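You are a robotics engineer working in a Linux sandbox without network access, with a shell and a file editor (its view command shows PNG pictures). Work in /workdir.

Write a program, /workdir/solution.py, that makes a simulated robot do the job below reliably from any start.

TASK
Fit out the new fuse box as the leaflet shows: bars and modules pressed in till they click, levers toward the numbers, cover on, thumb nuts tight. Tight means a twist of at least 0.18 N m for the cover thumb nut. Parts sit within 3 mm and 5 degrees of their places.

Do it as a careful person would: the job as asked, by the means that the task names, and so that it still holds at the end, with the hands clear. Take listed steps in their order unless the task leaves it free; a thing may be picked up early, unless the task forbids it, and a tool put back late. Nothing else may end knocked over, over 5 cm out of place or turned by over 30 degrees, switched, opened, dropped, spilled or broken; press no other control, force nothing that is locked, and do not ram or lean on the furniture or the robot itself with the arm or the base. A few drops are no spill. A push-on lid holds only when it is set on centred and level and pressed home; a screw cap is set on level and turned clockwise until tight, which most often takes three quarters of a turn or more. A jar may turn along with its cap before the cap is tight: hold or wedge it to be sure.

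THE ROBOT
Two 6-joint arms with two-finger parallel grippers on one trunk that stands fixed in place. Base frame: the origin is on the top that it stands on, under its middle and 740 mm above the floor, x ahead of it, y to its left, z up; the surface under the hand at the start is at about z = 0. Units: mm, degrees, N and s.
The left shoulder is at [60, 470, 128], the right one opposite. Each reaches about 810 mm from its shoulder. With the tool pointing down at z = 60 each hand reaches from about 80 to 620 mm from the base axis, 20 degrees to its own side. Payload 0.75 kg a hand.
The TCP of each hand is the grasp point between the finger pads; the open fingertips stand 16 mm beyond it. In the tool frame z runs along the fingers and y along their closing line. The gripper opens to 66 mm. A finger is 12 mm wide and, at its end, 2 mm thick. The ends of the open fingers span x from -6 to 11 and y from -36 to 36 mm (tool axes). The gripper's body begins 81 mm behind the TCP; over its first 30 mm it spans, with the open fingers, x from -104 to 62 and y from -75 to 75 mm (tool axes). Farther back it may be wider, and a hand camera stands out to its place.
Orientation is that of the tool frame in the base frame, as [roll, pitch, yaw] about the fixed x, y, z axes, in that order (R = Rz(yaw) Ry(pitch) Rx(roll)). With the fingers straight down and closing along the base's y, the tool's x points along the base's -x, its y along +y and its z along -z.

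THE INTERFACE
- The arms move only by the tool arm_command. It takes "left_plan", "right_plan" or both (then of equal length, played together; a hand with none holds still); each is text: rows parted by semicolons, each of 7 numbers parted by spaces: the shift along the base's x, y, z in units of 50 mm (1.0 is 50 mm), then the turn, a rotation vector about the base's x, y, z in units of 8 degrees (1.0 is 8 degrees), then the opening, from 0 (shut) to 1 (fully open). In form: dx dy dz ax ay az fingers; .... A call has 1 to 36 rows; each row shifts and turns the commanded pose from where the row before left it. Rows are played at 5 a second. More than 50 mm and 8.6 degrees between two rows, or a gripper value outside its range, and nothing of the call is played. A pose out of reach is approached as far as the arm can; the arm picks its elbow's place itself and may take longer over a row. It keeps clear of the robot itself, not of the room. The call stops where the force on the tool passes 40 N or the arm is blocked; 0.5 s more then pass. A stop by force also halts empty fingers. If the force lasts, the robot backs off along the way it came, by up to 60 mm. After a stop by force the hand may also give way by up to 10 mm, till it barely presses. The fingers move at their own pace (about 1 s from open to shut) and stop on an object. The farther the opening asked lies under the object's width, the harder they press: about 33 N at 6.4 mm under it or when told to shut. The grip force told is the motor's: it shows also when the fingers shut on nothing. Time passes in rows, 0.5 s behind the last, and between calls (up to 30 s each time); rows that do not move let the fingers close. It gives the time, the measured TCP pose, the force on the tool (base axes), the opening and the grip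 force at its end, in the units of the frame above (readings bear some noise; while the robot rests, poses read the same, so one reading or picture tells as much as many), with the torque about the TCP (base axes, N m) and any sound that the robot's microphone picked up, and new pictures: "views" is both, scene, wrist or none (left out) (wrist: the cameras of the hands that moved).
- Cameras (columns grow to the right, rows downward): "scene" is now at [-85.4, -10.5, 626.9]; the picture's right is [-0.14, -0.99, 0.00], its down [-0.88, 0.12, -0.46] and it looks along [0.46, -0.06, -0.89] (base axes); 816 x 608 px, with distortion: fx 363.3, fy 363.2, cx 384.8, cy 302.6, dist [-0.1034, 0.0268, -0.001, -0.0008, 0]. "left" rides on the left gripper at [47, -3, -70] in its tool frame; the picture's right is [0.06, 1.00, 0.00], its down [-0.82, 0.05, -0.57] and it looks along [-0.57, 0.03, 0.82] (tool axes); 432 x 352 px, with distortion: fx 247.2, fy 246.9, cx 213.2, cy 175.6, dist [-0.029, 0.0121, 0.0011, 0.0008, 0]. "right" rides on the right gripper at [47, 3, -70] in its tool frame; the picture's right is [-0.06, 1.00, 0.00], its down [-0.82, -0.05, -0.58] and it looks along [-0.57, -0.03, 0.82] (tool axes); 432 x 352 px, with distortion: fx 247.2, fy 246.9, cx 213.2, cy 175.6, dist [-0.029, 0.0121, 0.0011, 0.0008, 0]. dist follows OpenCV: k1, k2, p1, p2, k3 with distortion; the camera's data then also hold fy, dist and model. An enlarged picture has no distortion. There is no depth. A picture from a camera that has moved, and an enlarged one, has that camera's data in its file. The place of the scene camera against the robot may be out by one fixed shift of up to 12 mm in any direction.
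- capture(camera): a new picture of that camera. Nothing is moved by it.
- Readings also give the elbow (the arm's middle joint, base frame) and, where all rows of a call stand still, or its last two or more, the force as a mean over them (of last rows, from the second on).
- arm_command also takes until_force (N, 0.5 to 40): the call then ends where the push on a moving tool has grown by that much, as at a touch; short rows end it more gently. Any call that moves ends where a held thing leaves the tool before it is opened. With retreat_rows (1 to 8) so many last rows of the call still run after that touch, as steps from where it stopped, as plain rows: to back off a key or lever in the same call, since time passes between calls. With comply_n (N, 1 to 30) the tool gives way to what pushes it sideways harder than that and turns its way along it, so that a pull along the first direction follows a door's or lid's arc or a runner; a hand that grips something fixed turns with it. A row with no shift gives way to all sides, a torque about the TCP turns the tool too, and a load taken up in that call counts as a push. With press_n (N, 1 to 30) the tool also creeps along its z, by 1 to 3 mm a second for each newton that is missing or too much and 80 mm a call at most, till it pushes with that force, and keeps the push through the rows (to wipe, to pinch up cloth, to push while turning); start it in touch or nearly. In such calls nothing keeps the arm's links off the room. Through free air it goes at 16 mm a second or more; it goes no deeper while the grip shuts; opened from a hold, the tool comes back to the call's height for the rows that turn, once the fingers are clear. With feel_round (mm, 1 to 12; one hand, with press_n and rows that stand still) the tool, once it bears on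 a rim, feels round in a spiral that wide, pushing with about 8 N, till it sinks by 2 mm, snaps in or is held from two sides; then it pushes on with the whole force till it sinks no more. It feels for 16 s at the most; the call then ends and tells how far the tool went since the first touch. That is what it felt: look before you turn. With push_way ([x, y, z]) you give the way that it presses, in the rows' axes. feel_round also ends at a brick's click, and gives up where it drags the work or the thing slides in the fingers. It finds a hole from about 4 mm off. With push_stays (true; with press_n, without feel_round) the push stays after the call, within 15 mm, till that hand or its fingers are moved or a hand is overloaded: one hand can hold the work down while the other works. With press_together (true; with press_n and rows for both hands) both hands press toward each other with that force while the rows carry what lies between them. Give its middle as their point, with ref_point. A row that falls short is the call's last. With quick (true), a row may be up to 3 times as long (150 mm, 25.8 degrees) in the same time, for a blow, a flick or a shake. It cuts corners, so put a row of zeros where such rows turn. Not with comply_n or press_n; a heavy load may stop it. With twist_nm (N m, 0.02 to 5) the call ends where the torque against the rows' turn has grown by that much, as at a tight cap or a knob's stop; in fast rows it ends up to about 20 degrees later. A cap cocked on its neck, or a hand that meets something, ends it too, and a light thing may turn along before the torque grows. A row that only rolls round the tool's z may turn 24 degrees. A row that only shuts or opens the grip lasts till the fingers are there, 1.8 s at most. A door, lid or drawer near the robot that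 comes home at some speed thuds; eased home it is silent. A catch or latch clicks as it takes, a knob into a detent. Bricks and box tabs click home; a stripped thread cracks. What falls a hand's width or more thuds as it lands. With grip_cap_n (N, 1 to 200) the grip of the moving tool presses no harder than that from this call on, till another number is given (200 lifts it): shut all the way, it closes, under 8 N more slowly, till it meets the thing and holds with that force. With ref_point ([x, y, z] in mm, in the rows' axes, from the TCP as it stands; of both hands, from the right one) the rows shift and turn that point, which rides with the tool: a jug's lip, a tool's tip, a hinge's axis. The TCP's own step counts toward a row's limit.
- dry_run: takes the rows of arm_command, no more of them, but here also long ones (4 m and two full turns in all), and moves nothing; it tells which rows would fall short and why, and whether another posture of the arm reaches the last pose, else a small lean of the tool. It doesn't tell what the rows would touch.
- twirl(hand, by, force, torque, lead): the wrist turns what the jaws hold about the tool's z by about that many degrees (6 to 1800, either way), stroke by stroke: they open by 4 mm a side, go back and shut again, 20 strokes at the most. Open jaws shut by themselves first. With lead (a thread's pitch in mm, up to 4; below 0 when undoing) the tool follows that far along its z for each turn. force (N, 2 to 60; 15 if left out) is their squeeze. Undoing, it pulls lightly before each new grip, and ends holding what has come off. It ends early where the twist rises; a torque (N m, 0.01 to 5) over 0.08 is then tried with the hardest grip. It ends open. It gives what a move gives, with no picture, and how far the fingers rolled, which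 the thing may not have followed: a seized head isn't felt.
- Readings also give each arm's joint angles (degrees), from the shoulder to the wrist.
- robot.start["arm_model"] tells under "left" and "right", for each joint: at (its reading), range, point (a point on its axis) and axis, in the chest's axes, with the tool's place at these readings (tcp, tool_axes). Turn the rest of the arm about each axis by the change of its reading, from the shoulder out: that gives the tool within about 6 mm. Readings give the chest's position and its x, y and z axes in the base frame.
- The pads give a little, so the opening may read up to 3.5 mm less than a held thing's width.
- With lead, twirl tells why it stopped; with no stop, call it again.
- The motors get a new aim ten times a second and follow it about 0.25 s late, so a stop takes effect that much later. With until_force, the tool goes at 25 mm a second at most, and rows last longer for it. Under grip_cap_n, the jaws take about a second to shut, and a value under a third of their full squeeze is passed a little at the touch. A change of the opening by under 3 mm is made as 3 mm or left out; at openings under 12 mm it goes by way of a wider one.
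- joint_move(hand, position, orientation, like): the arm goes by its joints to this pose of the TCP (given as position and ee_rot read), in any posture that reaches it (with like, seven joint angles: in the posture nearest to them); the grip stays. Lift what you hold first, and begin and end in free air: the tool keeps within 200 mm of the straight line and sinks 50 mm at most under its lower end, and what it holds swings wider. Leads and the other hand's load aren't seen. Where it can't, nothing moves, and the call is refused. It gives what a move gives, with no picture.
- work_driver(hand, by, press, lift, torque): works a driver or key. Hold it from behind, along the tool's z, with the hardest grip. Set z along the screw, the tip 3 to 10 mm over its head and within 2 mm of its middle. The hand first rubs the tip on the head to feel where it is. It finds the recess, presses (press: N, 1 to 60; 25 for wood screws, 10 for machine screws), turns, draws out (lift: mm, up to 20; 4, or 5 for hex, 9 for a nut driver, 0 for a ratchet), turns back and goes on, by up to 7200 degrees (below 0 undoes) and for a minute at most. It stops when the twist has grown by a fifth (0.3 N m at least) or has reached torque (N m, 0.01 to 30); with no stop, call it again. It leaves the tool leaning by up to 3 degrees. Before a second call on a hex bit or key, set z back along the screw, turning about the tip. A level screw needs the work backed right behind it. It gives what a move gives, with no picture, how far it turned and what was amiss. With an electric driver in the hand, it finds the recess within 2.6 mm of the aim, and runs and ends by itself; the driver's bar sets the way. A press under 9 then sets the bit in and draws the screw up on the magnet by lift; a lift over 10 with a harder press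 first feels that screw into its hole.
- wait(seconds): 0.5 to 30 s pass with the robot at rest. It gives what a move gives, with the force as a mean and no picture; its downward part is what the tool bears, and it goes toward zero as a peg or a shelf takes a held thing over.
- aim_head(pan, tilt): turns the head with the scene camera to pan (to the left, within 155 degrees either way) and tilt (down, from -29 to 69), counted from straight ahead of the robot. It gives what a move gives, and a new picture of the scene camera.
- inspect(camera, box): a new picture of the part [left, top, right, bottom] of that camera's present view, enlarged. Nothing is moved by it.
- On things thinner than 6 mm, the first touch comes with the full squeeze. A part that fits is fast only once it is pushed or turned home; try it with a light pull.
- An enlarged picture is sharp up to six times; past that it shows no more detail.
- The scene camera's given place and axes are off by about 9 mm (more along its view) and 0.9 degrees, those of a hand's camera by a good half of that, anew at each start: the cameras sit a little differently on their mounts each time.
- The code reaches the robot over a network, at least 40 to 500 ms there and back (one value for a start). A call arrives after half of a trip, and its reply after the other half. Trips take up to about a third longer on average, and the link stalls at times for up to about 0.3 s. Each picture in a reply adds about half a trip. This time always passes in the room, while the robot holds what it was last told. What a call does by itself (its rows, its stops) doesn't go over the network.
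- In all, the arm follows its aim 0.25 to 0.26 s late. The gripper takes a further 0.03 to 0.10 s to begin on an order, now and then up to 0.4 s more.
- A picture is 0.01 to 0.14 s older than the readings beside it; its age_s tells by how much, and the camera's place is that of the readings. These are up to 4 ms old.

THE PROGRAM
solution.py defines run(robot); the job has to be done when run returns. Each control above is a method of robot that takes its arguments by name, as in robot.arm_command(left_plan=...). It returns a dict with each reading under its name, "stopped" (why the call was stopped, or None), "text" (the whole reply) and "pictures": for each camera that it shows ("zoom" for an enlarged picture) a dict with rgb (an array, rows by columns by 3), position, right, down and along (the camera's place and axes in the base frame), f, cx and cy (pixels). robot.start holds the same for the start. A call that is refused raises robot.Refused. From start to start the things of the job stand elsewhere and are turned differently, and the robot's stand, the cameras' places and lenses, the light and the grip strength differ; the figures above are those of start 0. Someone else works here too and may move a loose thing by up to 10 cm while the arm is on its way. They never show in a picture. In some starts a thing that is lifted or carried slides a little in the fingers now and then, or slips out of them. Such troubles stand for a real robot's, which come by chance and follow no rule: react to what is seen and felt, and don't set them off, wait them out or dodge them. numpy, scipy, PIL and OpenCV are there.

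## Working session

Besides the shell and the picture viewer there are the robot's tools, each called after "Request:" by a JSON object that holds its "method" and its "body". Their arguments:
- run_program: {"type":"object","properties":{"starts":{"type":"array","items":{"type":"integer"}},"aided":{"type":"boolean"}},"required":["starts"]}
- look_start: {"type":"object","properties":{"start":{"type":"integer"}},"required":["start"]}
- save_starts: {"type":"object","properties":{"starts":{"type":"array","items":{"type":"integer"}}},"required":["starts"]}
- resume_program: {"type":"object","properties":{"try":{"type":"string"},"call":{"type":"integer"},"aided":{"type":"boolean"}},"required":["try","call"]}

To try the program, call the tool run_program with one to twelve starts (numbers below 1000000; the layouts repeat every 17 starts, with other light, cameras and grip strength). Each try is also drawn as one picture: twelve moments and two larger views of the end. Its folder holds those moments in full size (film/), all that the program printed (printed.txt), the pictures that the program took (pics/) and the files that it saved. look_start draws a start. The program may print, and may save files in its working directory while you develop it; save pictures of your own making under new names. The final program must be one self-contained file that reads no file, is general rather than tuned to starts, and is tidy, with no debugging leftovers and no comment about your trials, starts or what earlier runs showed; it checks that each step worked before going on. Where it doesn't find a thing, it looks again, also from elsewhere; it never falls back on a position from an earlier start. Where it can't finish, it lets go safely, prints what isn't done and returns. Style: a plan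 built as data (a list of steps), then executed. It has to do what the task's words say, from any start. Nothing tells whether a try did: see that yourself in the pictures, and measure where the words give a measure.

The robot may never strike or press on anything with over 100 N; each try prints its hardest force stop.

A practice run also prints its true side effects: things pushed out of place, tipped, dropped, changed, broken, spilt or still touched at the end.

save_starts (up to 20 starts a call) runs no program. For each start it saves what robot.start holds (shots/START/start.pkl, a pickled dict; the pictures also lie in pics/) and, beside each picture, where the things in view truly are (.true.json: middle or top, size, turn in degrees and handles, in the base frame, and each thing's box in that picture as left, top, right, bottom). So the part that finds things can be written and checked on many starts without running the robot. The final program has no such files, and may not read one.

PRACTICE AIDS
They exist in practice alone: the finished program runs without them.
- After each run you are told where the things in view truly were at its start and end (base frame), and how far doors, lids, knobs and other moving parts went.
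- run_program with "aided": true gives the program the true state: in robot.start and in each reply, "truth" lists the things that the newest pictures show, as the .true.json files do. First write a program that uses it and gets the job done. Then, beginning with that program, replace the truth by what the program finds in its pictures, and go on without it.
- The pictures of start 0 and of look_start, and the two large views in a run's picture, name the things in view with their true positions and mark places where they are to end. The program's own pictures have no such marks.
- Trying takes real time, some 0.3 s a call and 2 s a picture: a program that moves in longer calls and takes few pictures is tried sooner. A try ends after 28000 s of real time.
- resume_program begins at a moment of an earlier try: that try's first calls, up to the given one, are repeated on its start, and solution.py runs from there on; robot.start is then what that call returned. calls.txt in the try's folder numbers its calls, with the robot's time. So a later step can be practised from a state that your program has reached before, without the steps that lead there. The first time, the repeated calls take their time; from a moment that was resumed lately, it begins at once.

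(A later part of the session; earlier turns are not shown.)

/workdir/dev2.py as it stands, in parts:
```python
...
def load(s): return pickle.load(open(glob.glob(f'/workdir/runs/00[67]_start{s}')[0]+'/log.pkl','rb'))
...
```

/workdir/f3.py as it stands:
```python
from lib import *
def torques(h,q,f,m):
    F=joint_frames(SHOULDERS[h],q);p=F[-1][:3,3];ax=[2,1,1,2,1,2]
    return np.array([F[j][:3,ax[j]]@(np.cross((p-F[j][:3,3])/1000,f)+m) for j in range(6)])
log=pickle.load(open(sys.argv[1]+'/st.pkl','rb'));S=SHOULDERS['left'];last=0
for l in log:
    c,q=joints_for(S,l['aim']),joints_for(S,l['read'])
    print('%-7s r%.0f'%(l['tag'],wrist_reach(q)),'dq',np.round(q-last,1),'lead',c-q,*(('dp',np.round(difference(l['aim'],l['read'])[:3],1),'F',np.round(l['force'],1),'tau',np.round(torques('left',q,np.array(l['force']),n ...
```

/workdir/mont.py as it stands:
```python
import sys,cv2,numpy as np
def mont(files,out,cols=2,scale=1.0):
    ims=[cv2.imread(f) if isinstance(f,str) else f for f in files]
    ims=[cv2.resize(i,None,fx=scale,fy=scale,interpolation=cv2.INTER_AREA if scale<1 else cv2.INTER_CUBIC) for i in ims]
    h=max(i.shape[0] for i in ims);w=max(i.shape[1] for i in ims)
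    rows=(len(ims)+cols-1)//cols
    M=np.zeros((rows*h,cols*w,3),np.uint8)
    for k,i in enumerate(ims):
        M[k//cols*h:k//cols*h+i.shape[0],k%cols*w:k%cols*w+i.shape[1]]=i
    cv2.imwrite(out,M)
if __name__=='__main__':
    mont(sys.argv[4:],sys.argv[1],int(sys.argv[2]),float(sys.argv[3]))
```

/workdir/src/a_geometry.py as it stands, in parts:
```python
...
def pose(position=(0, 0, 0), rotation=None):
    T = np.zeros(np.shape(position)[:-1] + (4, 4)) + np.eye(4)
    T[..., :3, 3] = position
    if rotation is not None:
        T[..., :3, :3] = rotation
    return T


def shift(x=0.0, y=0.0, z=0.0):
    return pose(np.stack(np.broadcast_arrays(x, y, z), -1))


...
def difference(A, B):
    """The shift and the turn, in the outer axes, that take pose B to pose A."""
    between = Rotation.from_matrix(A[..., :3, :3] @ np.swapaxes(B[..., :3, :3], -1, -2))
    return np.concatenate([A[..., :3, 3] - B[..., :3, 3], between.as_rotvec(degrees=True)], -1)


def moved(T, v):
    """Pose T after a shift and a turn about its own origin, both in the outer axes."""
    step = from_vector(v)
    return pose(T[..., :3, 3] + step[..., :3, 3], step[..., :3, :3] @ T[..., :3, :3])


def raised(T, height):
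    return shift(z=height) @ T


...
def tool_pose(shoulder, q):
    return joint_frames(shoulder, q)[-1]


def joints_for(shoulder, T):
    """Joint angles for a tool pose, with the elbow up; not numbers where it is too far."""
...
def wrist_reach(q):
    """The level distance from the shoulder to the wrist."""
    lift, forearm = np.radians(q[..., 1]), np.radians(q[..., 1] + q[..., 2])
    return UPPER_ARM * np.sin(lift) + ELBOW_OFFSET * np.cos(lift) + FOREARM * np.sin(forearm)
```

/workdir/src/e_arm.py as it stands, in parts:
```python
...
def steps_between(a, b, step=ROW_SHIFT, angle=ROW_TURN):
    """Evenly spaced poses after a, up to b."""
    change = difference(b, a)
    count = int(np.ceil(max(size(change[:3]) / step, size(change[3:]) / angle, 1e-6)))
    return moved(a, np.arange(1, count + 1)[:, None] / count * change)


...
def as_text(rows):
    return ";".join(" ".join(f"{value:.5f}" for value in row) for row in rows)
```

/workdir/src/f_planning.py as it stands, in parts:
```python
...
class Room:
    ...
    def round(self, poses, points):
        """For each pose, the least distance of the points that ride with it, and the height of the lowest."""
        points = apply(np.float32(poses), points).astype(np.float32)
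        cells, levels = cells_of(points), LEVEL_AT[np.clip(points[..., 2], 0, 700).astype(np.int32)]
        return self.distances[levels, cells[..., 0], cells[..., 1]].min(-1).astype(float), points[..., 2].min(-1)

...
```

```bash
cd /workdir; cat runs/020_start17/printed.txt | head -20; python f3.py runs/020_start17
```

```text
 [387.2, -340.7, 255.0]
right_ee_rot: [-179.6, -0.7, -179.8]
right_force: [1.0, -0.1, 0.5]
right_moment: [-0.01, 0.02, -0.01]
right_gripper_width: 66.1
right_finger_force: 0.0
right_joint angles: [21.6, -0.7, 0.0, 85.7, -0.1, 95.8, 21.4]
right_elbow: [111.8, -449.0, 429.1]
chest position: [0.1, 0.0, 127.8]
chest axes: [[1.0, 0.0, 0.0], [0.0, 1.0, 0.0], [0.0, 0.0, 1.0]]
head pan, tilt: [-5.9, 68.8]
over    r429 dq [-36.8  14.3  84.3  -0.   82.4 -36.9] lead [-0.12 -0.93  0.02  0.   -0.09  0.08] dp [-0.8 -0.5  6.8] F [ 1.5 -1.6  0.5] tau [-0.  -0.6 -0.3] 
free    r432 dq [ 2.2  3.   6.5  2.3 -2.6  2.5] lead [ 0.18 -0.39  0.32  0.21 -0.34  0.05] 
free    r423 dq [-5.  -3.7 -3.7 -4.5 -5.3 -5.2] lead [ 0.15 -1.64 -1.01 -0.31 -0.07  0.26] 
free    r430 dq [4.8 3.4 4.1 4.7 0.  4.8] lead [ 0.37 -0.09 -0.16 -0.01 -0.11  0.47] 
free    r424 dq [-4.6 -3.3 -4.4 -5.   4.8 -4.5] lead [-0.03 -1.75 -0.75 -0.04  0.05 -0.06] 
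free    r438 dq [ 4.7  3.8 -0.1  4.8  0.   4.7] lead [ 0.31 -0.5  -0.62  0.19  0.02  0.25] 
free    r419 dq [-4.9 -3.9  4.3 -4.4 -4.7 -4.8] lead [ 0.22 -1.59  0.04 -0.38 -0.28  0.09] 
free    r437 dq [ 5.1  3.8 -4.2  4.7 -0.1  4.8] lead [ 0.09 -0.39 -0.8  -0.04 -0.2   0.27] 
free    r418 dq [-4.9 -4.   4.5 -4.7  4.3 -4.5] lead [ 0.01 -1.39 -0.3  -0.32  0.5  -0.21] 
free    r430 dq [5.2 3.8 0.1 4.3 0.4 5. ] lead [-0.17 -0.21 -0.41  0.37  0.1  -0.23] 
free    r424 dq [-5.2 -3.5 -4.9 -4.4 -4.6 -5.2] lead [ 0.03 -1.7  -0.56 -0.21 -0.27  0.01] 
free    r430 dq [ 4.9  3.4  4.7  4.5 -0.1  4.9] lead [ 0.14 -0.1  -0.26  0.32 -0.13  0.14] 
free    r424 dq [-5.  -3.3 -4.4 -4.4  4.5 -4.9] lead [ 0.13 -1.8  -0.88 -0.31  0.41  0.04] 
near    r425 dq [  2.3   7.   11.1   2.2 -17.6   2.4] lead [ 0.28 -0.32 -0.25  0.02  0.21  0.17] dp [2.3 1.  3.5] F [ 0.8 -0.3  1.3] tau [-0.6 -0.6 -0.1] 
down20  r425 dq [ 0.   0.9  0.6 -0.  -1.5  0. ] lead [ 0.26 -0.33 -0.13  0.02  0.1   0.15] dp [2. 1. 3.] F [ 0.3 -0.8  1.2] tau [-0.5 -0.4 -0. ] 
down16  r425 dq [ 0.   0.3  0.3  0.  -0.6  0. ] lead [ 0.24 -0.22 -0.15  0.02  0.01  0.12] dp [2.1 0.7 2.3] F [ 0.7 -0.6  0.9] tau [-0.4 -0.5 -0.1] 
down12  r426 dq [-0.   0.5  0.1 -0.  -0.6 -0. ] lead [ 0.25 -0.34  0.04  0.02 -0.07  0.14] dp [1.6 1.2 2.3] F [ 0.2 -0.4  1.5] tau [-0.6 -0.4 -0. ] 
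down8   r425 dq [ 0.   0.3  0.3  0.  -0.6  0. ] lead [ 0.22 -0.2  -0.01  0.02 -0.15  0.11] dp [1.8 0.8 1.5] F [ 0.4 -0.6  1.2] tau [-0.5 -0.5 -0.1] 
down4   r426 dq [ 0.   0.5  0.1 -0.  -0.6  0. ] lead [ 0.21 -0.31  0.09  0.02 -0.14  0.1 ] dp [1.4 1.  1.9] F [ 0.5 -0.4  1.2] tau [-0.5 -0.4 -0. ] 
down0   r426 dq [ 0.1  0.3  0.1 -0.  -0.6  0.1] lead [ 0.13 -0.18  0.17  0.05 -0.21  0.01] dp [0.7 0.9 0.6] F [-1.2  0.   9.7] tau [-3.9 -1.9  0.4] 
down-4  r426 dq [-0. -0.  0. -0. -0. -0.] lead [ 0.14  0.24  0.35  0.05 -0.81  0.02] dp [ 0.8  0.9 -3.3] F [-4.9  3.2 17.9] tau [-6.7 -2.2  1.4] 
down-8  r425 dq [-0.  -0.1  0.2  0.  -0.3 -0. ] lead [ 0.16  0.78  0.35  0.   -1.13  0.06] dp [ 0.8  0.9 -7.3] F [-8.1  5.9 24.2] tau [-8.9 -2.2  2.2] 
down-12 r424 dq [ 0.  -0.1  0.1 -0.  -0.2  0. ] lead [ 0.15  1.27  0.41  0.02 -1.54  0.04] dp [  0.8   0.9 -11.2] F [-11.8   8.7  32.6] tau [-11.9  -2.5   3.2] 
down-16 r424 dq [-0.3 -0.1 -0.  -0.1 -0.3  0.1] lead [ 0.43  1.79  0.6   0.1  -1.83 -0.03] dp [  1.1   3.5 -15.9] F [-12.9   9.2  37.2] tau [-14.2  -3.7   3. ] stopped in row 3 (left hand): the force on the tool passed its limit at 45 N (the readings are from after the stop); the commanded pose is now the measured one
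down-20 r424 dq [ 0.1 -0.   0.1  0.1 -0.1 -0.1] lead [ 0.36  2.25  0.72  0.02 -2.33  0.05] dp [  0.6   3.  -19.8] F [ 0.  -0.2  2.6] tau [-1.  -0.6  0.1] 
down-24 r424 dq [-0.  -0.   0.1 -0.  -0.2 -0. ] lead [ 0.38  2.74  0.8   0.05 -2.75  0.06] dp [  0.6   3.3 -23.7] F [-3.7  1.7 14. ] tau [-5.3 -1.9  1. ] 
up      r432 dq [  0.1  -8.6 -18.5  -0.   28.9   0.1] lead [ 0.3  -1.23  2.67  0.06 -2.52 -0.01] dp [-1.   3.8 -4.7] F [-0.1  0.3 -1.4] tau [ 0.5  0.4 -0. ] 
over    r322 dq [  0.2 -20.8  24.7  -0.   -4.8  -0. ] lead [ 0.29 -0.27  3.08  0.06 -2.89  0.17] dp [ -2.2   3.9 -14.3] F [ 2.9 -1.5  0.9] tau [-0.  -1.  -0.5] 
free    r321 dq [ 2.3  2.1  7.4  2.2 -3.1  2.7] lead [ 0.47  1.71  2.41  0.37 -3.05 -0.02] 
free    r316 dq [-4.7 -3.1 -5.  -4.3 -4.9 -5.2] lead [ 0.14 -0.19  2.39 -0.34 -3.14  0.2 ] 
free    r321 dq [4.8 3.1 4.9 4.2 0.1 5.3] lead [ 0.38  1.7   2.52  0.51 -3.22 -0.08] 
free    r315 dq [-5.1 -3.3 -4.8 -4.3  4.8 -5.4] lead [ 0.44 -0.03  2.35 -0.15 -3.04  0.34] 
free    r329 dq [5.2 3.4 0.  4.4 0.1 5.4] lead [ 0.19  1.58  2.32  0.45 -3.11 -0.02] 
free    r308 dq [-4.7 -3.7  4.1 -4.5 -4.5 -4.8] lead [-0.11  0.31  3.27 -0.02 -3.62 -0.22] 
free    r330 dq [ 4.8  4.1 -3.6  4.5 -0.6  5.1] lead [ 0.08  1.18  1.91  0.48 -3.03 -0.33] 
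free    r307 dq [-5.  -4.4  4.2 -4.2  4.6 -5.5] lead [ 0.05  0.57  2.7  -0.34 -2.67  0.21] 
free    r320 dq [4.7 3.7 0.4 4.2 0.3 5.1] lead [ 0.34  1.87  2.35  0.5  -2.96  0.12] 
free    r315 dq [-4.8 -3.  -5.  -4.3 -4.6 -4.7] lead [ 0.1  -0.13  2.33 -0.16 -3.32 -0.17] 
free    r322 dq [ 5.   3.4  4.6  4.3 -0.3  4.9] lead [ 0.09  1.49  2.7   0.54 -3.05 -0.08] 
free    r316 dq [-4.7 -3.3 -4.7 -4.3  4.7 -5. ] lead [-0.19 -0.24  2.36 -0.2  -2.78 -0.09] 
near    r316 dq [  2.2   7.9  13.1   2.1 -20.3   2.4] lead [ 0.12  2.56  1.29  0.19 -2.74  0.01] dp [ -0.9   2.2 -19.8] F [ 0.4 -0.7  1. ] tau [-0.3 -0.4 -0.1] 
down20  r317 dq [-0.   1.1  0.7 -0.  -1.8 -0. ] lead [ 0.16  2.67  1.39  0.2  -2.94  0.04] dp [ -1.3   2.8 -20.7] F [ 0.3 -0.1  1. ] tau [-0.3 -0.3 -0. ] 
down16  r317 dq [ 0.   0.5  0.3 -0.  -0.9  0.1] lead [ 0.11  2.73  1.38  0.23 -2.84 -0.03] dp [ -1.9   3.  -20.9] F [ 0.4 -0.1  1.6] tau [-0.5 -0.5 -0.1] 
down12  r317 dq [-0.   0.5  0.3  0.1 -0.7 -0.1] lead [ 0.16  2.79  1.35  0.13 -2.95  0.08] dp [ -1.8   2.9 -21.1] F [ 0.4 -0.2  1.3] tau [-0.4 -0.4 -0. ] 
down8   r317 dq [-0.   0.4  0.4 -0.  -0.8 -0. ] lead [ 0.16  2.94  1.25  0.13 -2.98  0.08] dp [ -1.5   2.7 -21.4] F [ 0.6 -0.2  1.3] tau [-0.4 -0.4 -0. ] 
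down4   r317 dq [-0.   0.5  0.3 -0.  -0.8 -0. ] lead [ 0.17  2.99  1.17  0.13 -2.95  0.09] dp [ -1.4   2.7 -21.3] F [0.7 0.1 1.2] tau [-0.3 -0.4 -0. ] 
down0   r317 dq [ 0.   0.6  0.2 -0.  -0.7  0. ] lead [ 0.16  2.97  1.25  0.13 -3.02  0.08] dp [ -1.9   3.  -21.5] F [ 0.6 -0.3  1.4] tau [-0.4 -0.5 -0.1] 
down-4  r318 dq [-0.   0.5  0.1 -0.  -0.6 -0. ] lead [ 0.19  3.03  1.35  0.13 -3.18  0.1 ] dp [ -2.2   3.4 -22.2] F [ 0.4 -0.4  1.1] tau [-0.3 -0.3  0. ] 
down-8  r317 dq [ 0.   0.5  0.3 -0.  -0.8  0. ] lead [ 0.18  3.14  1.24  0.13 -3.18  0.09] dp [ -2.    3.2 -22.3] F [ 0.5 -0.5  1.6] tau [-0.5 -0.6 -0.1] 
down-12 r317 dq [-0.   0.5  0.3 -0.  -0.8 -0. ] lead [ 0.22  3.24  1.17  0.13 -3.21  0.12] dp [ -1.8   3.3 -22.5] F [ 0.2 -0.2  1.6] tau [-0.5 -0.4  0. ] 
down-16 r316 dq [ 0.   0.5  0.5 -0.  -1.   0. ] lead [ 0.21  3.3   0.89  0.14 -2.99  0.11] dp [ -1.2   2.8 -21.7] F [ 0.5 -0.4  1.6] tau [-0.5 -0.5 -0. ] 
down-20 r316 dq [-0.   0.6  0.3 -0.  -0.9 -0. ] lead [ 0.23  3.33  0.78  0.14 -2.91  0.13] dp [ -1.    2.8 -21.4] F [ 0.4 -0.5  1.3] tau [-0.4 -0.5 -0. ] 
down-24 r317 dq [-0.   0.3  0.1  0.1 -0.4 -0.1] lead [ 0.25  3.63  0.9   0.05 -3.25  0.2 ] dp [ -1.5   3.  -23.5] F [-1.8  1.6 14.1] tau [-4.  -2.   0.7] 
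up      r321 dq [ -0.  -13.4 -18.5  -0.1  33.6  -0. ] lead [ 0.26 -0.09  2.28  0.16 -2.57  0.23] dp [  0.    2.5 -11.2] F [-0.3 -0.8 -1.9] tau [ 0.5  0.4 -0.2] 
over    r522 dq [-33.6  45.6 -73.5   0.9  27.3 -33.3] lead [ 0.15 -2.7   7.99 -0.69 -5.05 -0.25] dp [ -2.    2.8 -15.9] F [-1.8  6.  -2.9] tau [0.9 1.4 1.2] 
free    r535 dq [ 2.4 -0.1 14.6  2.3 -6.   2.4] lead [ 0.27 -1.53  4.27 -0.5  -3.42 -0.11] 
free    r519 dq [-5.  -2.6 -7.3 -4.6 -4.  -5.2] lead [ 0.27 -3.94  6.56 -0.94 -4.43  0.13] 
free    r531 dq [ 5.1  1.5  7.5  4.5 -1.6  5.2] lead [ 0.14 -0.44  4.07 -0.47 -2.85 -0.05] 
free    r518 dq [-5.2 -1.8 -7.3 -4.6  6.7 -5. ] lead [ 0.37 -3.62  6.42 -0.86 -4.53 -0.06] 
free    r529 dq [ 5.1  2.1  1.5  4.6 -0.9  5. ] lead [ 0.26 -0.76  4.92 -0.48 -3.61 -0.02] 
free    r519 dq [-5.  -3.2  4.9 -4.7 -4.9 -5.1] lead [ 0.23 -2.51  5.06 -0.81 -3.68  0.05] 
free    r530 dq [ 5.2  3.5 -4.5  4.8 -0.1  5.1] lead [ 0.06 -1.04  4.53 -0.64 -3.55 -0.08] 
free    r519 dq [-5.2 -3.5  4.5 -4.9  4.7 -4.9] lead [ 0.22 -2.51  5.06 -0.77 -3.3  -0.16] 
free    r532 dq [4.9 3.2 0.3 4.8 0.2 4.9] lead [ 0.28 -0.7   4.74 -0.55 -3.52 -0.1 ] 
free    r518 dq [-4.8 -1.8 -7.3 -4.8 -3.3 -4.9] lead [ 0.11 -3.86  7.03 -0.77 -5.23 -0.18] 
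free    r533 dq [ 5.   2.2  6.7  4.6 -1.6  4.9] lead [ 0.15 -1.04  5.32 -0.42 -3.63 -0.06] 
free    r518 dq [-5.  -2.6 -5.2 -4.6  5.  -4.9] lead [ 0.16 -3.4   5.53 -0.81 -3.68 -0.18] 
near    r522 dq [  2.2   0.1  20.2   2.4 -19.9   2. ] lead [ 0.47  0.26  2.88 -0.66 -2.59  0.36] dp [  0.6   4.2 -17.2] F [-0.4 -0.1  1.8] tau [-0.9 -0.4  0.1] 
down20  r521 dq [ 0.   0.2  1.4  0.  -1.6 -0. ] lead [ 0.45  0.53  2.54 -0.67 -2.53  0.37] dp [  0.7   3.6 -17.9] F [-0.  -1.   1.2] tau [-0.6 -0.5 -0.1] 
down16  r522 dq [ 0.1  0.3  0.4 -0.  -0.6  0.2] lead [ 0.39  0.49  2.56 -0.67 -2.5   0.21] dp [  0.    3.7 -17.6] F [ 0.1 -0.8  1.2] tau [-0.5 -0.4 -0. ] 
down12  r521 dq [ 0.   0.   0.7  0.  -0.7 -0. ] lead [ 0.38  0.68  2.25 -0.67 -2.38  0.21] dp [  0.2   3.1 -17.7] F [ 0.4 -0.8  1.3] tau [-0.6 -0.5 -0.1] 
down8   r521 dq [ 0.   0.3  0.5  0.  -0.7 -0. ] lead [ 0.38  0.63  2.19 -0.67 -2.27  0.22] dp [  0.1   3.3 -16.9] F [ 0.1 -0.8  1.3] tau [-0.6 -0.5 -0.1] 
down4   r521 dq [ 0.   0.1  0.6  0.  -0.7  0. ] lead [ 0.35  0.79  1.91 -0.67 -2.15  0.2 ] dp [  0.    2.7 -16.9] F [ 0.2 -0.8  1.3] tau [-0.6 -0.5 -0.1] 
down0   r521 dq [-0.   0.3  0.2  0.  -0.5 -0. ] lead [ 0.35  0.75  2.06 -0.67 -2.26  0.21] dp [ -0.1   3.1 -17.3] F [ 0.1 -0.7  1. ] tau [-0.5 -0.4 -0.1] 
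down-4  r521 dq [ 0.   0.2  0.4  0.  -0.6  0. ] lead [ 0.33  0.82  2.02 -0.67 -2.29  0.19] dp [ -0.3   3.  -17.7] F [ 0.4 -0.3  1.4] tau [-0.7 -0.5 -0.1] 
down-8  r522 dq [-0.   0.4  0.1  0.  -0.4 -0. ] lead [ 0.33  0.71  2.28 -0.68 -2.44  0.2 ] dp [ -0.5   3.7 -18. ] F [ 0.  -0.8  1.6] tau [-0.8 -0.6 -0.1] 
down-12 r522 dq [ 0.   0.3  0.5  0.  -0.7  0. ] lead [ 0.32  0.69  2.14 -0.68 -2.29  0.2 ] dp [ -0.6   3.7 -17.1] F [ 0.3 -0.8  1.4] tau [-0.7 -0.5 -0.1] 
down-16 r521 dq [-0.   0.   0.6  0.  -0.6 -0. ] lead [ 0.33  0.93  1.8  -0.71 -2.28  0.22] dp [ -0.3   2.6 -17.5] F [ 0.4 -1.   1.3] tau [-0.7 -0.6 -0.1] 
down-20 r521 dq [ 0.   0.1  0.1 -0.  -0.3  0. ] lead [ 0.31  1.09  2.01 -0.68 -2.55  0.19] dp [ -0.5   3.  -20. ] F [-0.6  0.9 10. ] tau [-5.  -2.5  0.4] 
down-24 r520 dq [-0.  -0.1  0.2 -0.  -0.4 -0. ] lead [ 0.32  1.52  2.04 -0.68 -2.69  0.21] dp [ -0.5   3.5 -24. ] F [-1.2  2.6 14.8] tau [-7.3 -3.3  0.7] 
up      r524 dq [  0.    1.6 -34.5   0.1  33.7   0.4] lead [ 0.28 -3.1   8.25 -0.76 -5.09 -0.14] dp [ -1.4   4.  -13.5] F [-2.1  6.4 -2.7] tau [0.8 1.4 1.2] 
```

```bash
cd /workdir; cat > f4.py <<'EOF'
from lib import *
blocks=[]
log=pickle.load(open('runs/020_start17/st.pkl','rb'));S=SHOULDERS['left']
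A=np.array([l['aim'] for l in log]);Q=joints_for(S,np.array([l['read'] for l in log]));F=np.array([l['force'][2] for l in log]);stop=[i for i,l in enumerate(log) if l['stopped']][0]
ok=(F<4)&np.array([l['tag'] not in('up','over') for l in log])
blocks+=[(S,A[:stop],Q[:stop],ok[:stop],False),(S,A[stop+3:],Q[stop+3:],ok[stop+3:],True)]
for s in (17,19,22):
    _,log=pickle.load(open(f'runs/015_start{s}/fr.pkl','rb'))
    for h in SHOULDERS:
        P=np.array([pose(l['reply'][h+'_position'],Rotation.from_euler('xyz',l['reply'][h+'_ee_rot'],degrees=True).as_matrix()) for l in log])[:148]
        blocks.append((SHOULDERS[h],np.array([l['aims'][h] for l in log])[:148],joints_for(SHOULDERS[h],P),np.ones(148,bool),True))
def res(p,full=False):
    out=[[] for _ in range(6)]
    for k,(S,A,Q,ok,free) in enumerate(blocks):
        C=joints_for(S,moved(A,p[12+6*k:18+6*k]*free));d=np.diff(Q,axis=0,prepend=Q[:1]);dc=np.diff(C,axis=0,prepend=C[:1]);r=wrist_reach(Q);fr=np.sin(np.radians(Q[:,1]+Q[:,2]));o=np.ones(len(r))
        f=np.c_[p[0]*o,p[1]+p[2]*r/500,p[3]*o,p[4]*o,p[5]*o,p[6]*o];sg=np.c_[0*o,p[7]+p[8]*r/500,p[9]*fr+p[10]*r/500,0*o,p[11]*o,0*o]
        e=C-Q-np.sign(d)*f+sg;use=(np.abs(dc)>2*f+0.3)&(np.sign(d)==np.sign(dc))&ok[:,None]
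        if full or 'U' not in globals() or len(U)<=k: pass
        for j in range(6): out[j].append(e[USE[k][:,j],j])
    out=[np.concatenate(o) for o in out]
    return out if full else np.concatenate(out+[p[12:]*0.001])
USE=[]
for S,A,Q,ok,free in blocks:
    C=joints_for(S,A);d=np.diff(Q,axis=0,prepend=Q[:1]);dc=np.diff(C,axis=0,prepend=C[:1]);USE.append((np.abs(dc)>np.array([.6,2.0,1.4,.8,.8,.6]))&(np.sign(d)==np.sign(dc))&ok[:,None])
p=least_squares(res,np.r_[np.zeros(12),np.zeros(6*len(blocks))],loss='soft_l1',f_scale=0.3).x
print('f waist',p[0],'sh',p[1:3],'el,fr,wr,roll',p[3:7],'sag sh',p[7:9],'el',p[9:11],'wr',p[11]);print(p[12:].reshape(-1,6));print([(len(o),round(o.std(),2)) for o in res(p,True)])
EOF
python f4.py
```

```text
f waist 0.11455711447734307 sh [0.02 0.8 ] el,fr,wr,roll [0.39 0.17 0.19 0.17] sag sh [-0.13  1.28] el [ 0.54 -0.04] wr -0.11567746569566632
[[ 0.    0.   -0.    0.    0.   -0.  ]
 [ 1.73 -2.86 22.75 -0.85 -0.98 -0.16]
 [-0.45  1.25 11.58 -1.18 -0.79 -0.02]
 [ 0.2   0.17  5.57  0.35 -0.81  0.01]
 [-0.38  0.95  9.27 -0.99 -0.7   0.03]
 [ 0.79  0.06  7.02  0.81 -0.67 -0.01]
 [ 0.72 -0.19  8.26 -0.97 -0.75  0.04]
 [-0.83 -0.93  7.87  0.83 -0.61  0.03]]
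[(238, np.float64(0.16)), (166, np.float64(0.21)), (176, np.float64(0.32)), (255, np.float64(0.12)), (257, np.float64(0.24)), (281, np.float64(0.19))]
```

```bash
cd /workdir; cat > solution.py <<'EOF'
import sys; sys.path.insert(0,'/workdir')
from lib import *
def run(robot):
    a=Arm(robot,'left');log=[];T0=shift(340,150,200)@DOWN;rng=np.random.default_rng(0)
    a.reply=robot.joint_move(hand='left',position=[340,150,200],orientation=[180,0,180],like=list(a.reply['left_joint angles']));aim=[T0]
    def go(T,tag,rest=1,**k):
        P=np.vstack([aim[0][None],steps_between(aim[0],T,30 if tag!='p' else 6)]);aim[0]=P[-1]
        rows=np.c_[difference(P[1:],P[:-1])/(50,50,50,8,8,8),np.zeros(len(P)-1)]
        a.reply=r=robot.arm_command(left_plan=as_text(np.vstack([rows,np.zeros((rest,7))])),**k)
        log.append(dict(tag=tag,aim=T,read=a.read_pose,force=r.get('left_mean force',r['left_force']),moment=r['left_moment'],stopped=r['stopped']))
    P=shift(400,215,16)@DOWN;go(raised(P,150),'over');go(raised(P,30),'near');go(P,'touch');q=a.joints
    for F in (5,10,15,20,25,20,15,10,5,10,15,20,25,20,15,10):
      for e in (0.6,1,1.4) :
        go(tool_pose(a.shoulder,q+np.array([0,-0.3+F*.425/6.5,-0.1+e*F*.29/2.2,0,rng.uniform(-1,1)*F/20,0])),'p',3)
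    go(raised(P,150),'up')
    pickle.dump(log,open('st.pkl','wb'))
EOF
```

```text
(no output)
```

Request:
{"method": "run_program", "body": {"starts": [17,34]}}

```text
start 17: the program ran to its end; ended at 84 s after 53 calls; force stops 1, the hardest at 40 N; side effects: none; picture: runs/021_start17/film.png
truly, at the start (base frame, mm): fuse box base middle [234.0, -80.0, 42.0], turned -91.0 degrees; fuse box cover middle [150.0, 215.0, 31.0], turned -86.0 degrees; neutral terminal bar middle [395.0, -48.0, 7.0], turned 124.0 degrees; earth terminal bar middle [473.0, 334.0, 7.0], turned 86.0 degrees; main switch middle [304.0, -294.0, 18.0], turned 148.0 degrees; earth leakage switch middle [391.0, -489.0, 18.0], turned 101.0 degrees; circuit breaker middle [97.0, -312.0, 37.0], turned -114.0 degrees; circuit breaker middle [200.0, -252.0, 37.0], turned -87.0 degrees; circuit breaker middle [236.0, -506.0, 37.0], turned -88.0 degrees; circuit breaker middle [197.0, -334.0, 37.0], turned -69.0 degrees; circuit breaker middle [297.0, -389.0, 37.0], turned -91.0 degrees; blank module middle [450.0, -374.0, 9.0], turned 148.0 degrees; cover thumb nut middle [350.0, 102.0, 9.0], turned 132.0 degrees; cover thumb nut middle [393.0, -138.0, 9.0], turned 147.0 degrees; fuse box leaflet middle [539.0, -55.0, 133.0], turned -90.0 degrees; line cleat middle [320.0, 375.0, 13.0], turned -84.0 degrees
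truly, at the end (base frame, mm): fuse box base middle [234.0, -80.0, 42.0], turned -91.0 degrees; fuse box cover middle [150.0, 215.0, 31.0], turned -86.0 degrees; neutral terminal bar middle [395.0, -48.0, 7.0], turned 124.0 degrees; earth terminal bar middle [473.0, 334.0, 7.0], turned 86.0 degrees; main switch middle [304.0, -294.0, 18.0], turned 148.0 degrees; earth leakage switch middle [391.0, -489.0, 18.0], turned 101.0 degrees; circuit breaker middle [97.0, -312.0, 37.0], turned -114.0 degrees; circuit breaker middle [200.0, -252.0, 37.0], turned -87.0 degrees; circuit breaker middle [236.0, -506.0, 37.0], turned -88.0 degrees; circuit breaker middle [197.0, -334.0, 37.0], turned -69.0 degrees; circuit breaker middle [297.0, -389.0, 37.0], turned -91.0 degrees; blank module middle [450.0, -374.0, 9.0], turned 148.0 degrees; cover thumb nut middle [350.0, 102.0, 9.0], turned 132.0 degrees; cover thumb nut middle [393.0, -138.0, 9.0], turned 147.0 degrees; line cleat middle [320.0, 375.0, 13.0], turned -84.0 degrees; fuse box leaflet middle [539.0, -55.0, 133.0], turned -90.0 degrees

start 34: the program ran to its end; ended at 96 s after 53 calls; force stops 1, the hardest at 40 N; side effects: none; picture: runs/021_start34/film.png
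truly, at the start (base frame, mm): fuse box base middle [234.0, -80.0, 42.0], turned -91.0 degrees; fuse box cover middle [150.0, 215.0, 31.0], turned -86.0 degrees; neutral terminal bar middle [395.0, -48.0, 7.0], turned 124.0 degrees; earth terminal bar middle [473.0, 334.0, 7.0], turned 86.0 degrees; main switch middle [304.0, -294.0, 18.0], turned 148.0 degrees; earth leakage switch middle [391.0, -489.0, 18.0], turned 101.0 degrees; circuit breaker middle [97.0, -312.0, 37.0], turned -114.0 degrees; circuit breaker middle [200.0, -252.0, 37.0], turned -87.0 degrees; circuit breaker middle [236.0, -506.0, 37.0], turned -88.0 degrees; circuit breaker middle [197.0, -334.0, 37.0], turned -69.0 degrees; circuit breaker middle [297.0, -389.0, 37.0], turned -91.0 degrees; blank module middle [450.0, -374.0, 9.0], turned 148.0 degrees; cover thumb nut middle [350.0, 102.0, 9.0], turned 132.0 degrees; cover thumb nut middle [393.0, -138.0, 9.0], turned 147.0 degrees; fuse box leaflet middle [539.0, -55.0, 133.0], turned -90.0 degrees; line cleat middle [320.0, 375.0, 13.0], turned -84.0 degrees
truly, at the end (base frame, mm): fuse box base middle [234.0, -80.0, 42.0], turned -91.0 degrees; fuse box cover middle [150.0, 215.0, 31.0], turned -86.0 degrees; neutral terminal bar middle [395.0, -48.0, 7.0], turned 124.0 degrees; earth terminal bar middle [473.0, 334.0, 7.0], turned 86.0 degrees; main switch middle [304.0, -294.0, 18.0], turned 148.0 degrees; earth leakage switch middle [391.0, -489.0, 18.0], turned 101.0 degrees; circuit breaker middle [97.0, -312.0, 37.0], turned -114.0 degrees; circuit breaker middle [200.0, -252.0, 37.0], turned -87.0 degrees; circuit breaker middle [236.0, -506.0, 37.0], turned -88.0 degrees; circuit breaker middle [197.0, -334.0, 37.0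], turned -69.0 degrees; circuit breaker middle [297.0, -389.0, 37.0], turned -91.0 degrees; blank module middle [450.0, -374.0, 9.0], turned 148.0 degrees; cover thumb nut middle [350.0, 102.0, 9.0], turned 132.0 degrees; cover thumb nut middle [393.0, -138.0, 9.0], turned 147.0 degrees; line cleat middle [320.0, 375.0, 13.0], turned -84.0 degrees; fuse box leaflet middle [539.0, -55.0, 133.0], turned -90.0 degrees
```

```bash
cd /workdir; python f3.py runs/021_start17 | cut -c1-200 | head -32; cat >> f3.py <<'EOF'
log=[l for l in log if l['tag']=='p'];L=np.array([joints_for(S,l['aim'])-joints_for(S,l['read']) for l in log]);T=np.array([torques('left',joints_for(S,l['read']),np.array(l['force']),np.array(l['moment'])) for l in log])
for j in (1,2,4): p=np.polyfit(L[:,j],T[:,j],1);print('K',j,p,np.std(T[:,j]-np.polyval(p,L[:,j])),T[:,j].std())
EOF
for s in 17 34; do python f3.py runs/021_start$s | grep -E '^K|stopped'; done
```

```text
over    r429 dq [-36.8  14.2  84.3   0.1  82.4 -37. ] lead [-0.07 -0.88  0.07 -0.06 -0.11  0.13] dp [-0.8 -0.3  6.2] F [ 1.4 -1.5  0.5] tau [-0.1 -0.5 -0.3] 
near    r427 dq [ -0.1   6.6  13.2  -0.  -20.5   0.1] lead [ 0.01 -0.4   0.39 -0.05 -0.26  0.03] dp [-0.7  0.4  1.2] F [0.6 0.1 1.9] tau [-0.7 -0.5  0. ] 
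touch   r425 dq [-0.1  2.6  2.2  0.  -4.9 -0.1] lead [ 0.08 -0.14  0.07 -0.05 -0.21  0.1 ] dp [0.7 0.  0.7] F [ 0.9  1.4 11.5] tau [-4.7 -2.7  0.2] 
p       r425 dq [ 0.  -0.   0.1 -0.1 -0.1  0.1] lead [-0.03  0.07  0.22  0.1   0.16 -0.08] dp [-1.6  1.3 -1.5] F [ 0.4  0.1 13.2] tau [-5.5 -3.3  0.1] 
p       r425 dq [-0.1 -0.   0.   0.2 -0.  -0.2] lead [ 0.04  0.08  0.46 -0.07  0.    0.08] dp [-2.5  1.9 -2.6] F [ 1.6 -0.6 11.3] tau [-5.  -3.4 -0.3] 
p       r425 dq [0. 0. 0. 0. 0. 0.] lead [ 0.04  0.08  0.73 -0.07 -0.11  0.08] dp [-3.5  2.7 -3.8] F [ 2.2 -1.9 13.6] tau [-6.  -4.4 -0.5] 
p       r425 dq [ 0.  -0.   0.1 -0.1 -0.1  0.1] lead [-0.    0.44  0.54  0.02 -0.28 -0.01] dp [-2.7  2.1 -5.6] F [ 0.9 -0.5 15.9] tau [-6.8 -4.3 -0.1] 
p       r424 dq [-0.  -0.1  0.2  0.  -0.3 -0.1] lead [ 0.03  0.58  0.84 -0.02  0.83  0.04] dp [-7.5  5.8 -7.8] F [ 7.2 -5.2 13.9] tau [-7.  -6.8 -1.9] 
p       r424 dq [ 0.  -0.   0.1 -0.1 -0.1  0.2] lead [-0.01  0.61  1.32  0.07  1.01 -0.15] dp [-10.5   8.   -9.9] F [10.1 -7.4 13.1] tau [-7.2 -8.1 -2.8] 
p       r424 dq [-0.   0.  -0.1  0.1  0.1 -0.1] lead [ 0.03  0.9   0.71 -0.02  0.67 -0.06] dp [-6.9  5.4 -9.6] F [ 4.6 -3.4 15.1] tau [-7.3 -6.1 -1.4] 
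p       r423 dq [ 0.  -0.1  0.2 -0.1 -0.3  0.1] lead [-0.02  1.03  1.28  0.1   1.15 -0.18] dp [-11.5   8.7 -12.8] F [ 9.3 -6.8 17.1] tau [-8.8 -8.7 -2.5] 
p       r422 dq [-0.  -0.1  0.2  0.  -0.3 -0. ] lead [-0.01  1.14  1.86  0.05  1.19 -0.13] dp [-14.8  11.3 -16. ] F [12.9 -9.  19.2] tau [-10.1 -10.8  -3.4] 
p       r424 dq [ 0.   0.2 -0.4 -0.1  0.6  0.2] lead [-0.05  1.26  1.05  0.14  1.39 -0.32] dp [-11.3   8.6 -13.5] F [ 8.9 -6.3 16. ] tau [-8.3 -8.3 -2.5] 
p       r424 dq [-0.1 -0.   0.   0.2 -0.1 -0.1] lead [ 0.03  1.28  2.06 -0.02  1.2  -0.26] dp [-16.1  12.3 -17.6] F [12.7 -9.8 20.4] tau [-10.7 -11.2  -3.4] 
p       r422 dq [-0.  -0.3  0.5  0.1 -0.8 -0.1] lead [ 0.07  1.6   2.58 -0.1   0.36 -0.17] dp [-17.1  13.2 -22.2] F [ 9.3 -6.7 29.9] tau [-14.1 -11.8  -2.5] 
p       r423 dq [ 0.1  0.2 -0.4 -0.2  0.7  0.1] lead [ 0.01  1.68  1.31  0.07  1.53 -0.23] dp [-13.8  10.7 -17.5] F [11.1 -7.8 17.4] tau [-9.3 -9.7 -3.1] 
p       r423 dq [ 0.  -0.1  0.2 -0.  -0.2  0. ] lead [-0.01  1.75  2.48  0.1  -0.3  -0.27] dp [-15.   11.5 -22.9] F [ 5.6 -4.2 34.6] tau [-15.4 -11.2  -1.4] 
p       r420 dq [-0.2 -0.5  0.7 -0.1 -0.9  0.1] lead [ 0.21  2.2   3.12  0.22  2.37 -0.41] dp [-25.5  22.  -27.8] F [ 21.4 -16.   28.2] tau [-15.  -16.9  -5.4] stopped in row 6 (left hand): the force 
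p       r428 dq [ 0.1  0.1 -2.9  0.1 -1.3 -0.2] lead [ 0.14  1.8   2.98  0.08  2.47 -0.21] dp [-24.1  19.7 -27.1] F [-1.6  1.3  0.2] tau [0.2 0.8 0.5] 
p       r427 dq [ 0.   0.   0.4 -0.   1.6  0.2] lead [ 0.1   1.78  3.65  0.09  2.26 -0.39] dp [-27.3  21.8 -28.7] F [ 0.8 -0.9 -0.1] tau [-0.1 -0.5 -0.3] 
p       r424 dq [-0.  -0.   1.2  0.  -0.7 -0. ] lead [ 0.13  1.81  3.46  0.08  2.33 -0.35] dp [-26.8  21.7 -27.6] F [ 2.  -1.8  0.2] tau [-0.3 -0.9 -0.4] 
p       r429 dq [-0.  -0.  -2.1 -0.  -0.6 -0.2] lead [ 0.14  1.5   3.01  0.09  2.52 -0.12] dp [-23.7  19.5 -25.2] F [-1.6  1.3 -0.1] tau [0.2 0.7 0.4] 
p       r429 dq [ 0.   0.  -0.  -0.1  0.1  0.2] lead [ 0.12  1.48  3.81  0.18  2.63 -0.3 ] dp [-28.1  22.9 -28.3] F [ 1.2 -1.   0.1] tau [-0.2 -0.6 -0.3] 
p       r427 dq [ 0.  -0.   1.  -0.  -0.5  0. ] lead [ 0.08  1.52  3.56  0.18  2.53 -0.31] dp [-27.1  21.8 -27.1] F [ 1.8 -1.5 -0.1] tau [-0.1 -0.8 -0.4] 
p       r431 dq [-0.   0.  -1.8  0.1  0.4  0. ] lead [ 0.09  1.17  3.4   0.09  2.51 -0.32] dp [-25.2  20.1 -25. ] F [-1.8  1.4 -0.6] tau [0.4 0.9 0.4] 
p       r430 dq [ 0.  -0.1  0.3 -0.   0.1 -0. ] lead [ 0.09  1.25  3.61  0.11  2.94 -0.31] dp [-27.6  22.  -26.2] F [ 1.5 -1.2 -0.3] tau [-0.1 -0.6 -0.4] 
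p       r429 dq [ 0.   0.   0.5 -0.2  0.1  0.2] lead [ 0.05  1.23  3.63  0.27  2.79 -0.5 ] dp [-27.3  22.  -25.7] F [ 1.9 -1.4 -0.3] tau [-0.1 -0.8 -0.5] 
p       r432 dq [ 0.   0.  -1.1 -0.1  0.3  0.1] lead [ 0.04  0.86  3.27  0.32  2.43 -0.59] dp [-23.5  19.2 -22.1] F [-1.1  0.8 -1. ] tau [0.5 0.7 0.2] 
p       r432 dq [-0.  -0.  -0.   0.1 -0.  -0.1] lead [ 0.06  0.89  3.54  0.25  2.35 -0.53] dp [-24.7  20.1 -23.5] F [-0.3  0.1 -0.8] tau [0.4 0.3 0.1] 
p       r432 dq [-0.  -0.  -0.   0.1  0.3 -0.1] lead [ 0.07  0.9   3.82  0.2   2.36 -0.47] dp [-26.2  21.1 -24.6] F [ 0.8 -0.4 -0.7] tau [ 0.1 -0.2 -0.3] 
p       r432 dq [ 0.  -0.   0.  -0.  -0.2  0. ] lead [ 0.06  1.23  3.65  0.22  2.77 -0.51] dp [-27.   21.7 -26.3] F [ 1.6 -1.2  0.3] tau [-0.2 -0.7 -0.3] 
p       r431 dq [ 0.  -0.1  0.3 -0.1 -0.1  0.1] lead [ 0.04  1.3   3.91  0.3   2.58 -0.56] dp [-28.   22.5 -27.9] F [ 0.8 -0.6 -0.2] tau [-0.1 -0.4 -0.3] 
p       r420 dq [-0.2 -0.5  0.7 -0.1 -0.9  0.1] lead [ 0.21  2.2   3.12  0.22  2.37 -0.41] dp [-25.5  22.  -27.8] F [ 21.4 -16.   28.2] tau [-15.  -16.9  -5.4] stopped in row 6 (left hand): the force on the tool passed its limit at 40 N (the readings are from after the stop); the commanded pose is now the measured one
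K 1 [ 1.66 -5.13] 4.501253191985325 4.58914749138373
K 2 [ 2.17 -8.85] 3.604859355062573 4.349330567169753
K 4 [ 0.51 -1.68] 1.1789092525892266 1.265659767512398
p       r421 dq [-0.2 -0.1  0.2 -0.  -0.4 -0. ] lead [ 0.27  2.22  3.   -0.08  1.78 -0.18] dp [-23.5  20.  -27.4] F [ 17.6 -13.2  33.5] tau [-16.6 -16.4  -4.4] stopped in row 5 (left hand): the force on the tool passed its limit at 40 N (the readings are from after the stop); the commanded pose is now the measured one
K 1 [ 0.88 -3.94] 4.379080689989446 4.4103779375745304
K 2 [ 2.19 -8.19] 3.4186817130454425 4.096704768448335
K 4 [ 0.4  -1.28] 1.0906278934937468 1.1353594417837307
```

```bash
cd /workdir; sed -i "s/^log=\[l for l in log if l\['tag'\]=='p'\];/log=log[:[i for i,l in enumerate(log) if l['stopped']][0]];log=[l for l in log if l['tag']=='p'];/" f3.py; for s in 17 34; do python f3.py runs/021_start$s | grep -E '^K'; done
```

```text
K 1 [-4.49 -4.67] 1.4667042603868607 2.9570833859250634
K 2 [-3.83 -2.94] 0.9717405382258821 2.928732927985187
K 4 [-1.6  -0.82] 0.6324070803402613 1.1785896571805345
K 1 [-3.42 -4.65] 1.3001447253105405 2.8387019294434688
K 2 [-4.47 -2.02] 1.7512941320883613 3.0100352162504618
K 4 [-1.47 -0.89] 0.6329193136519772 1.162466048006675
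```

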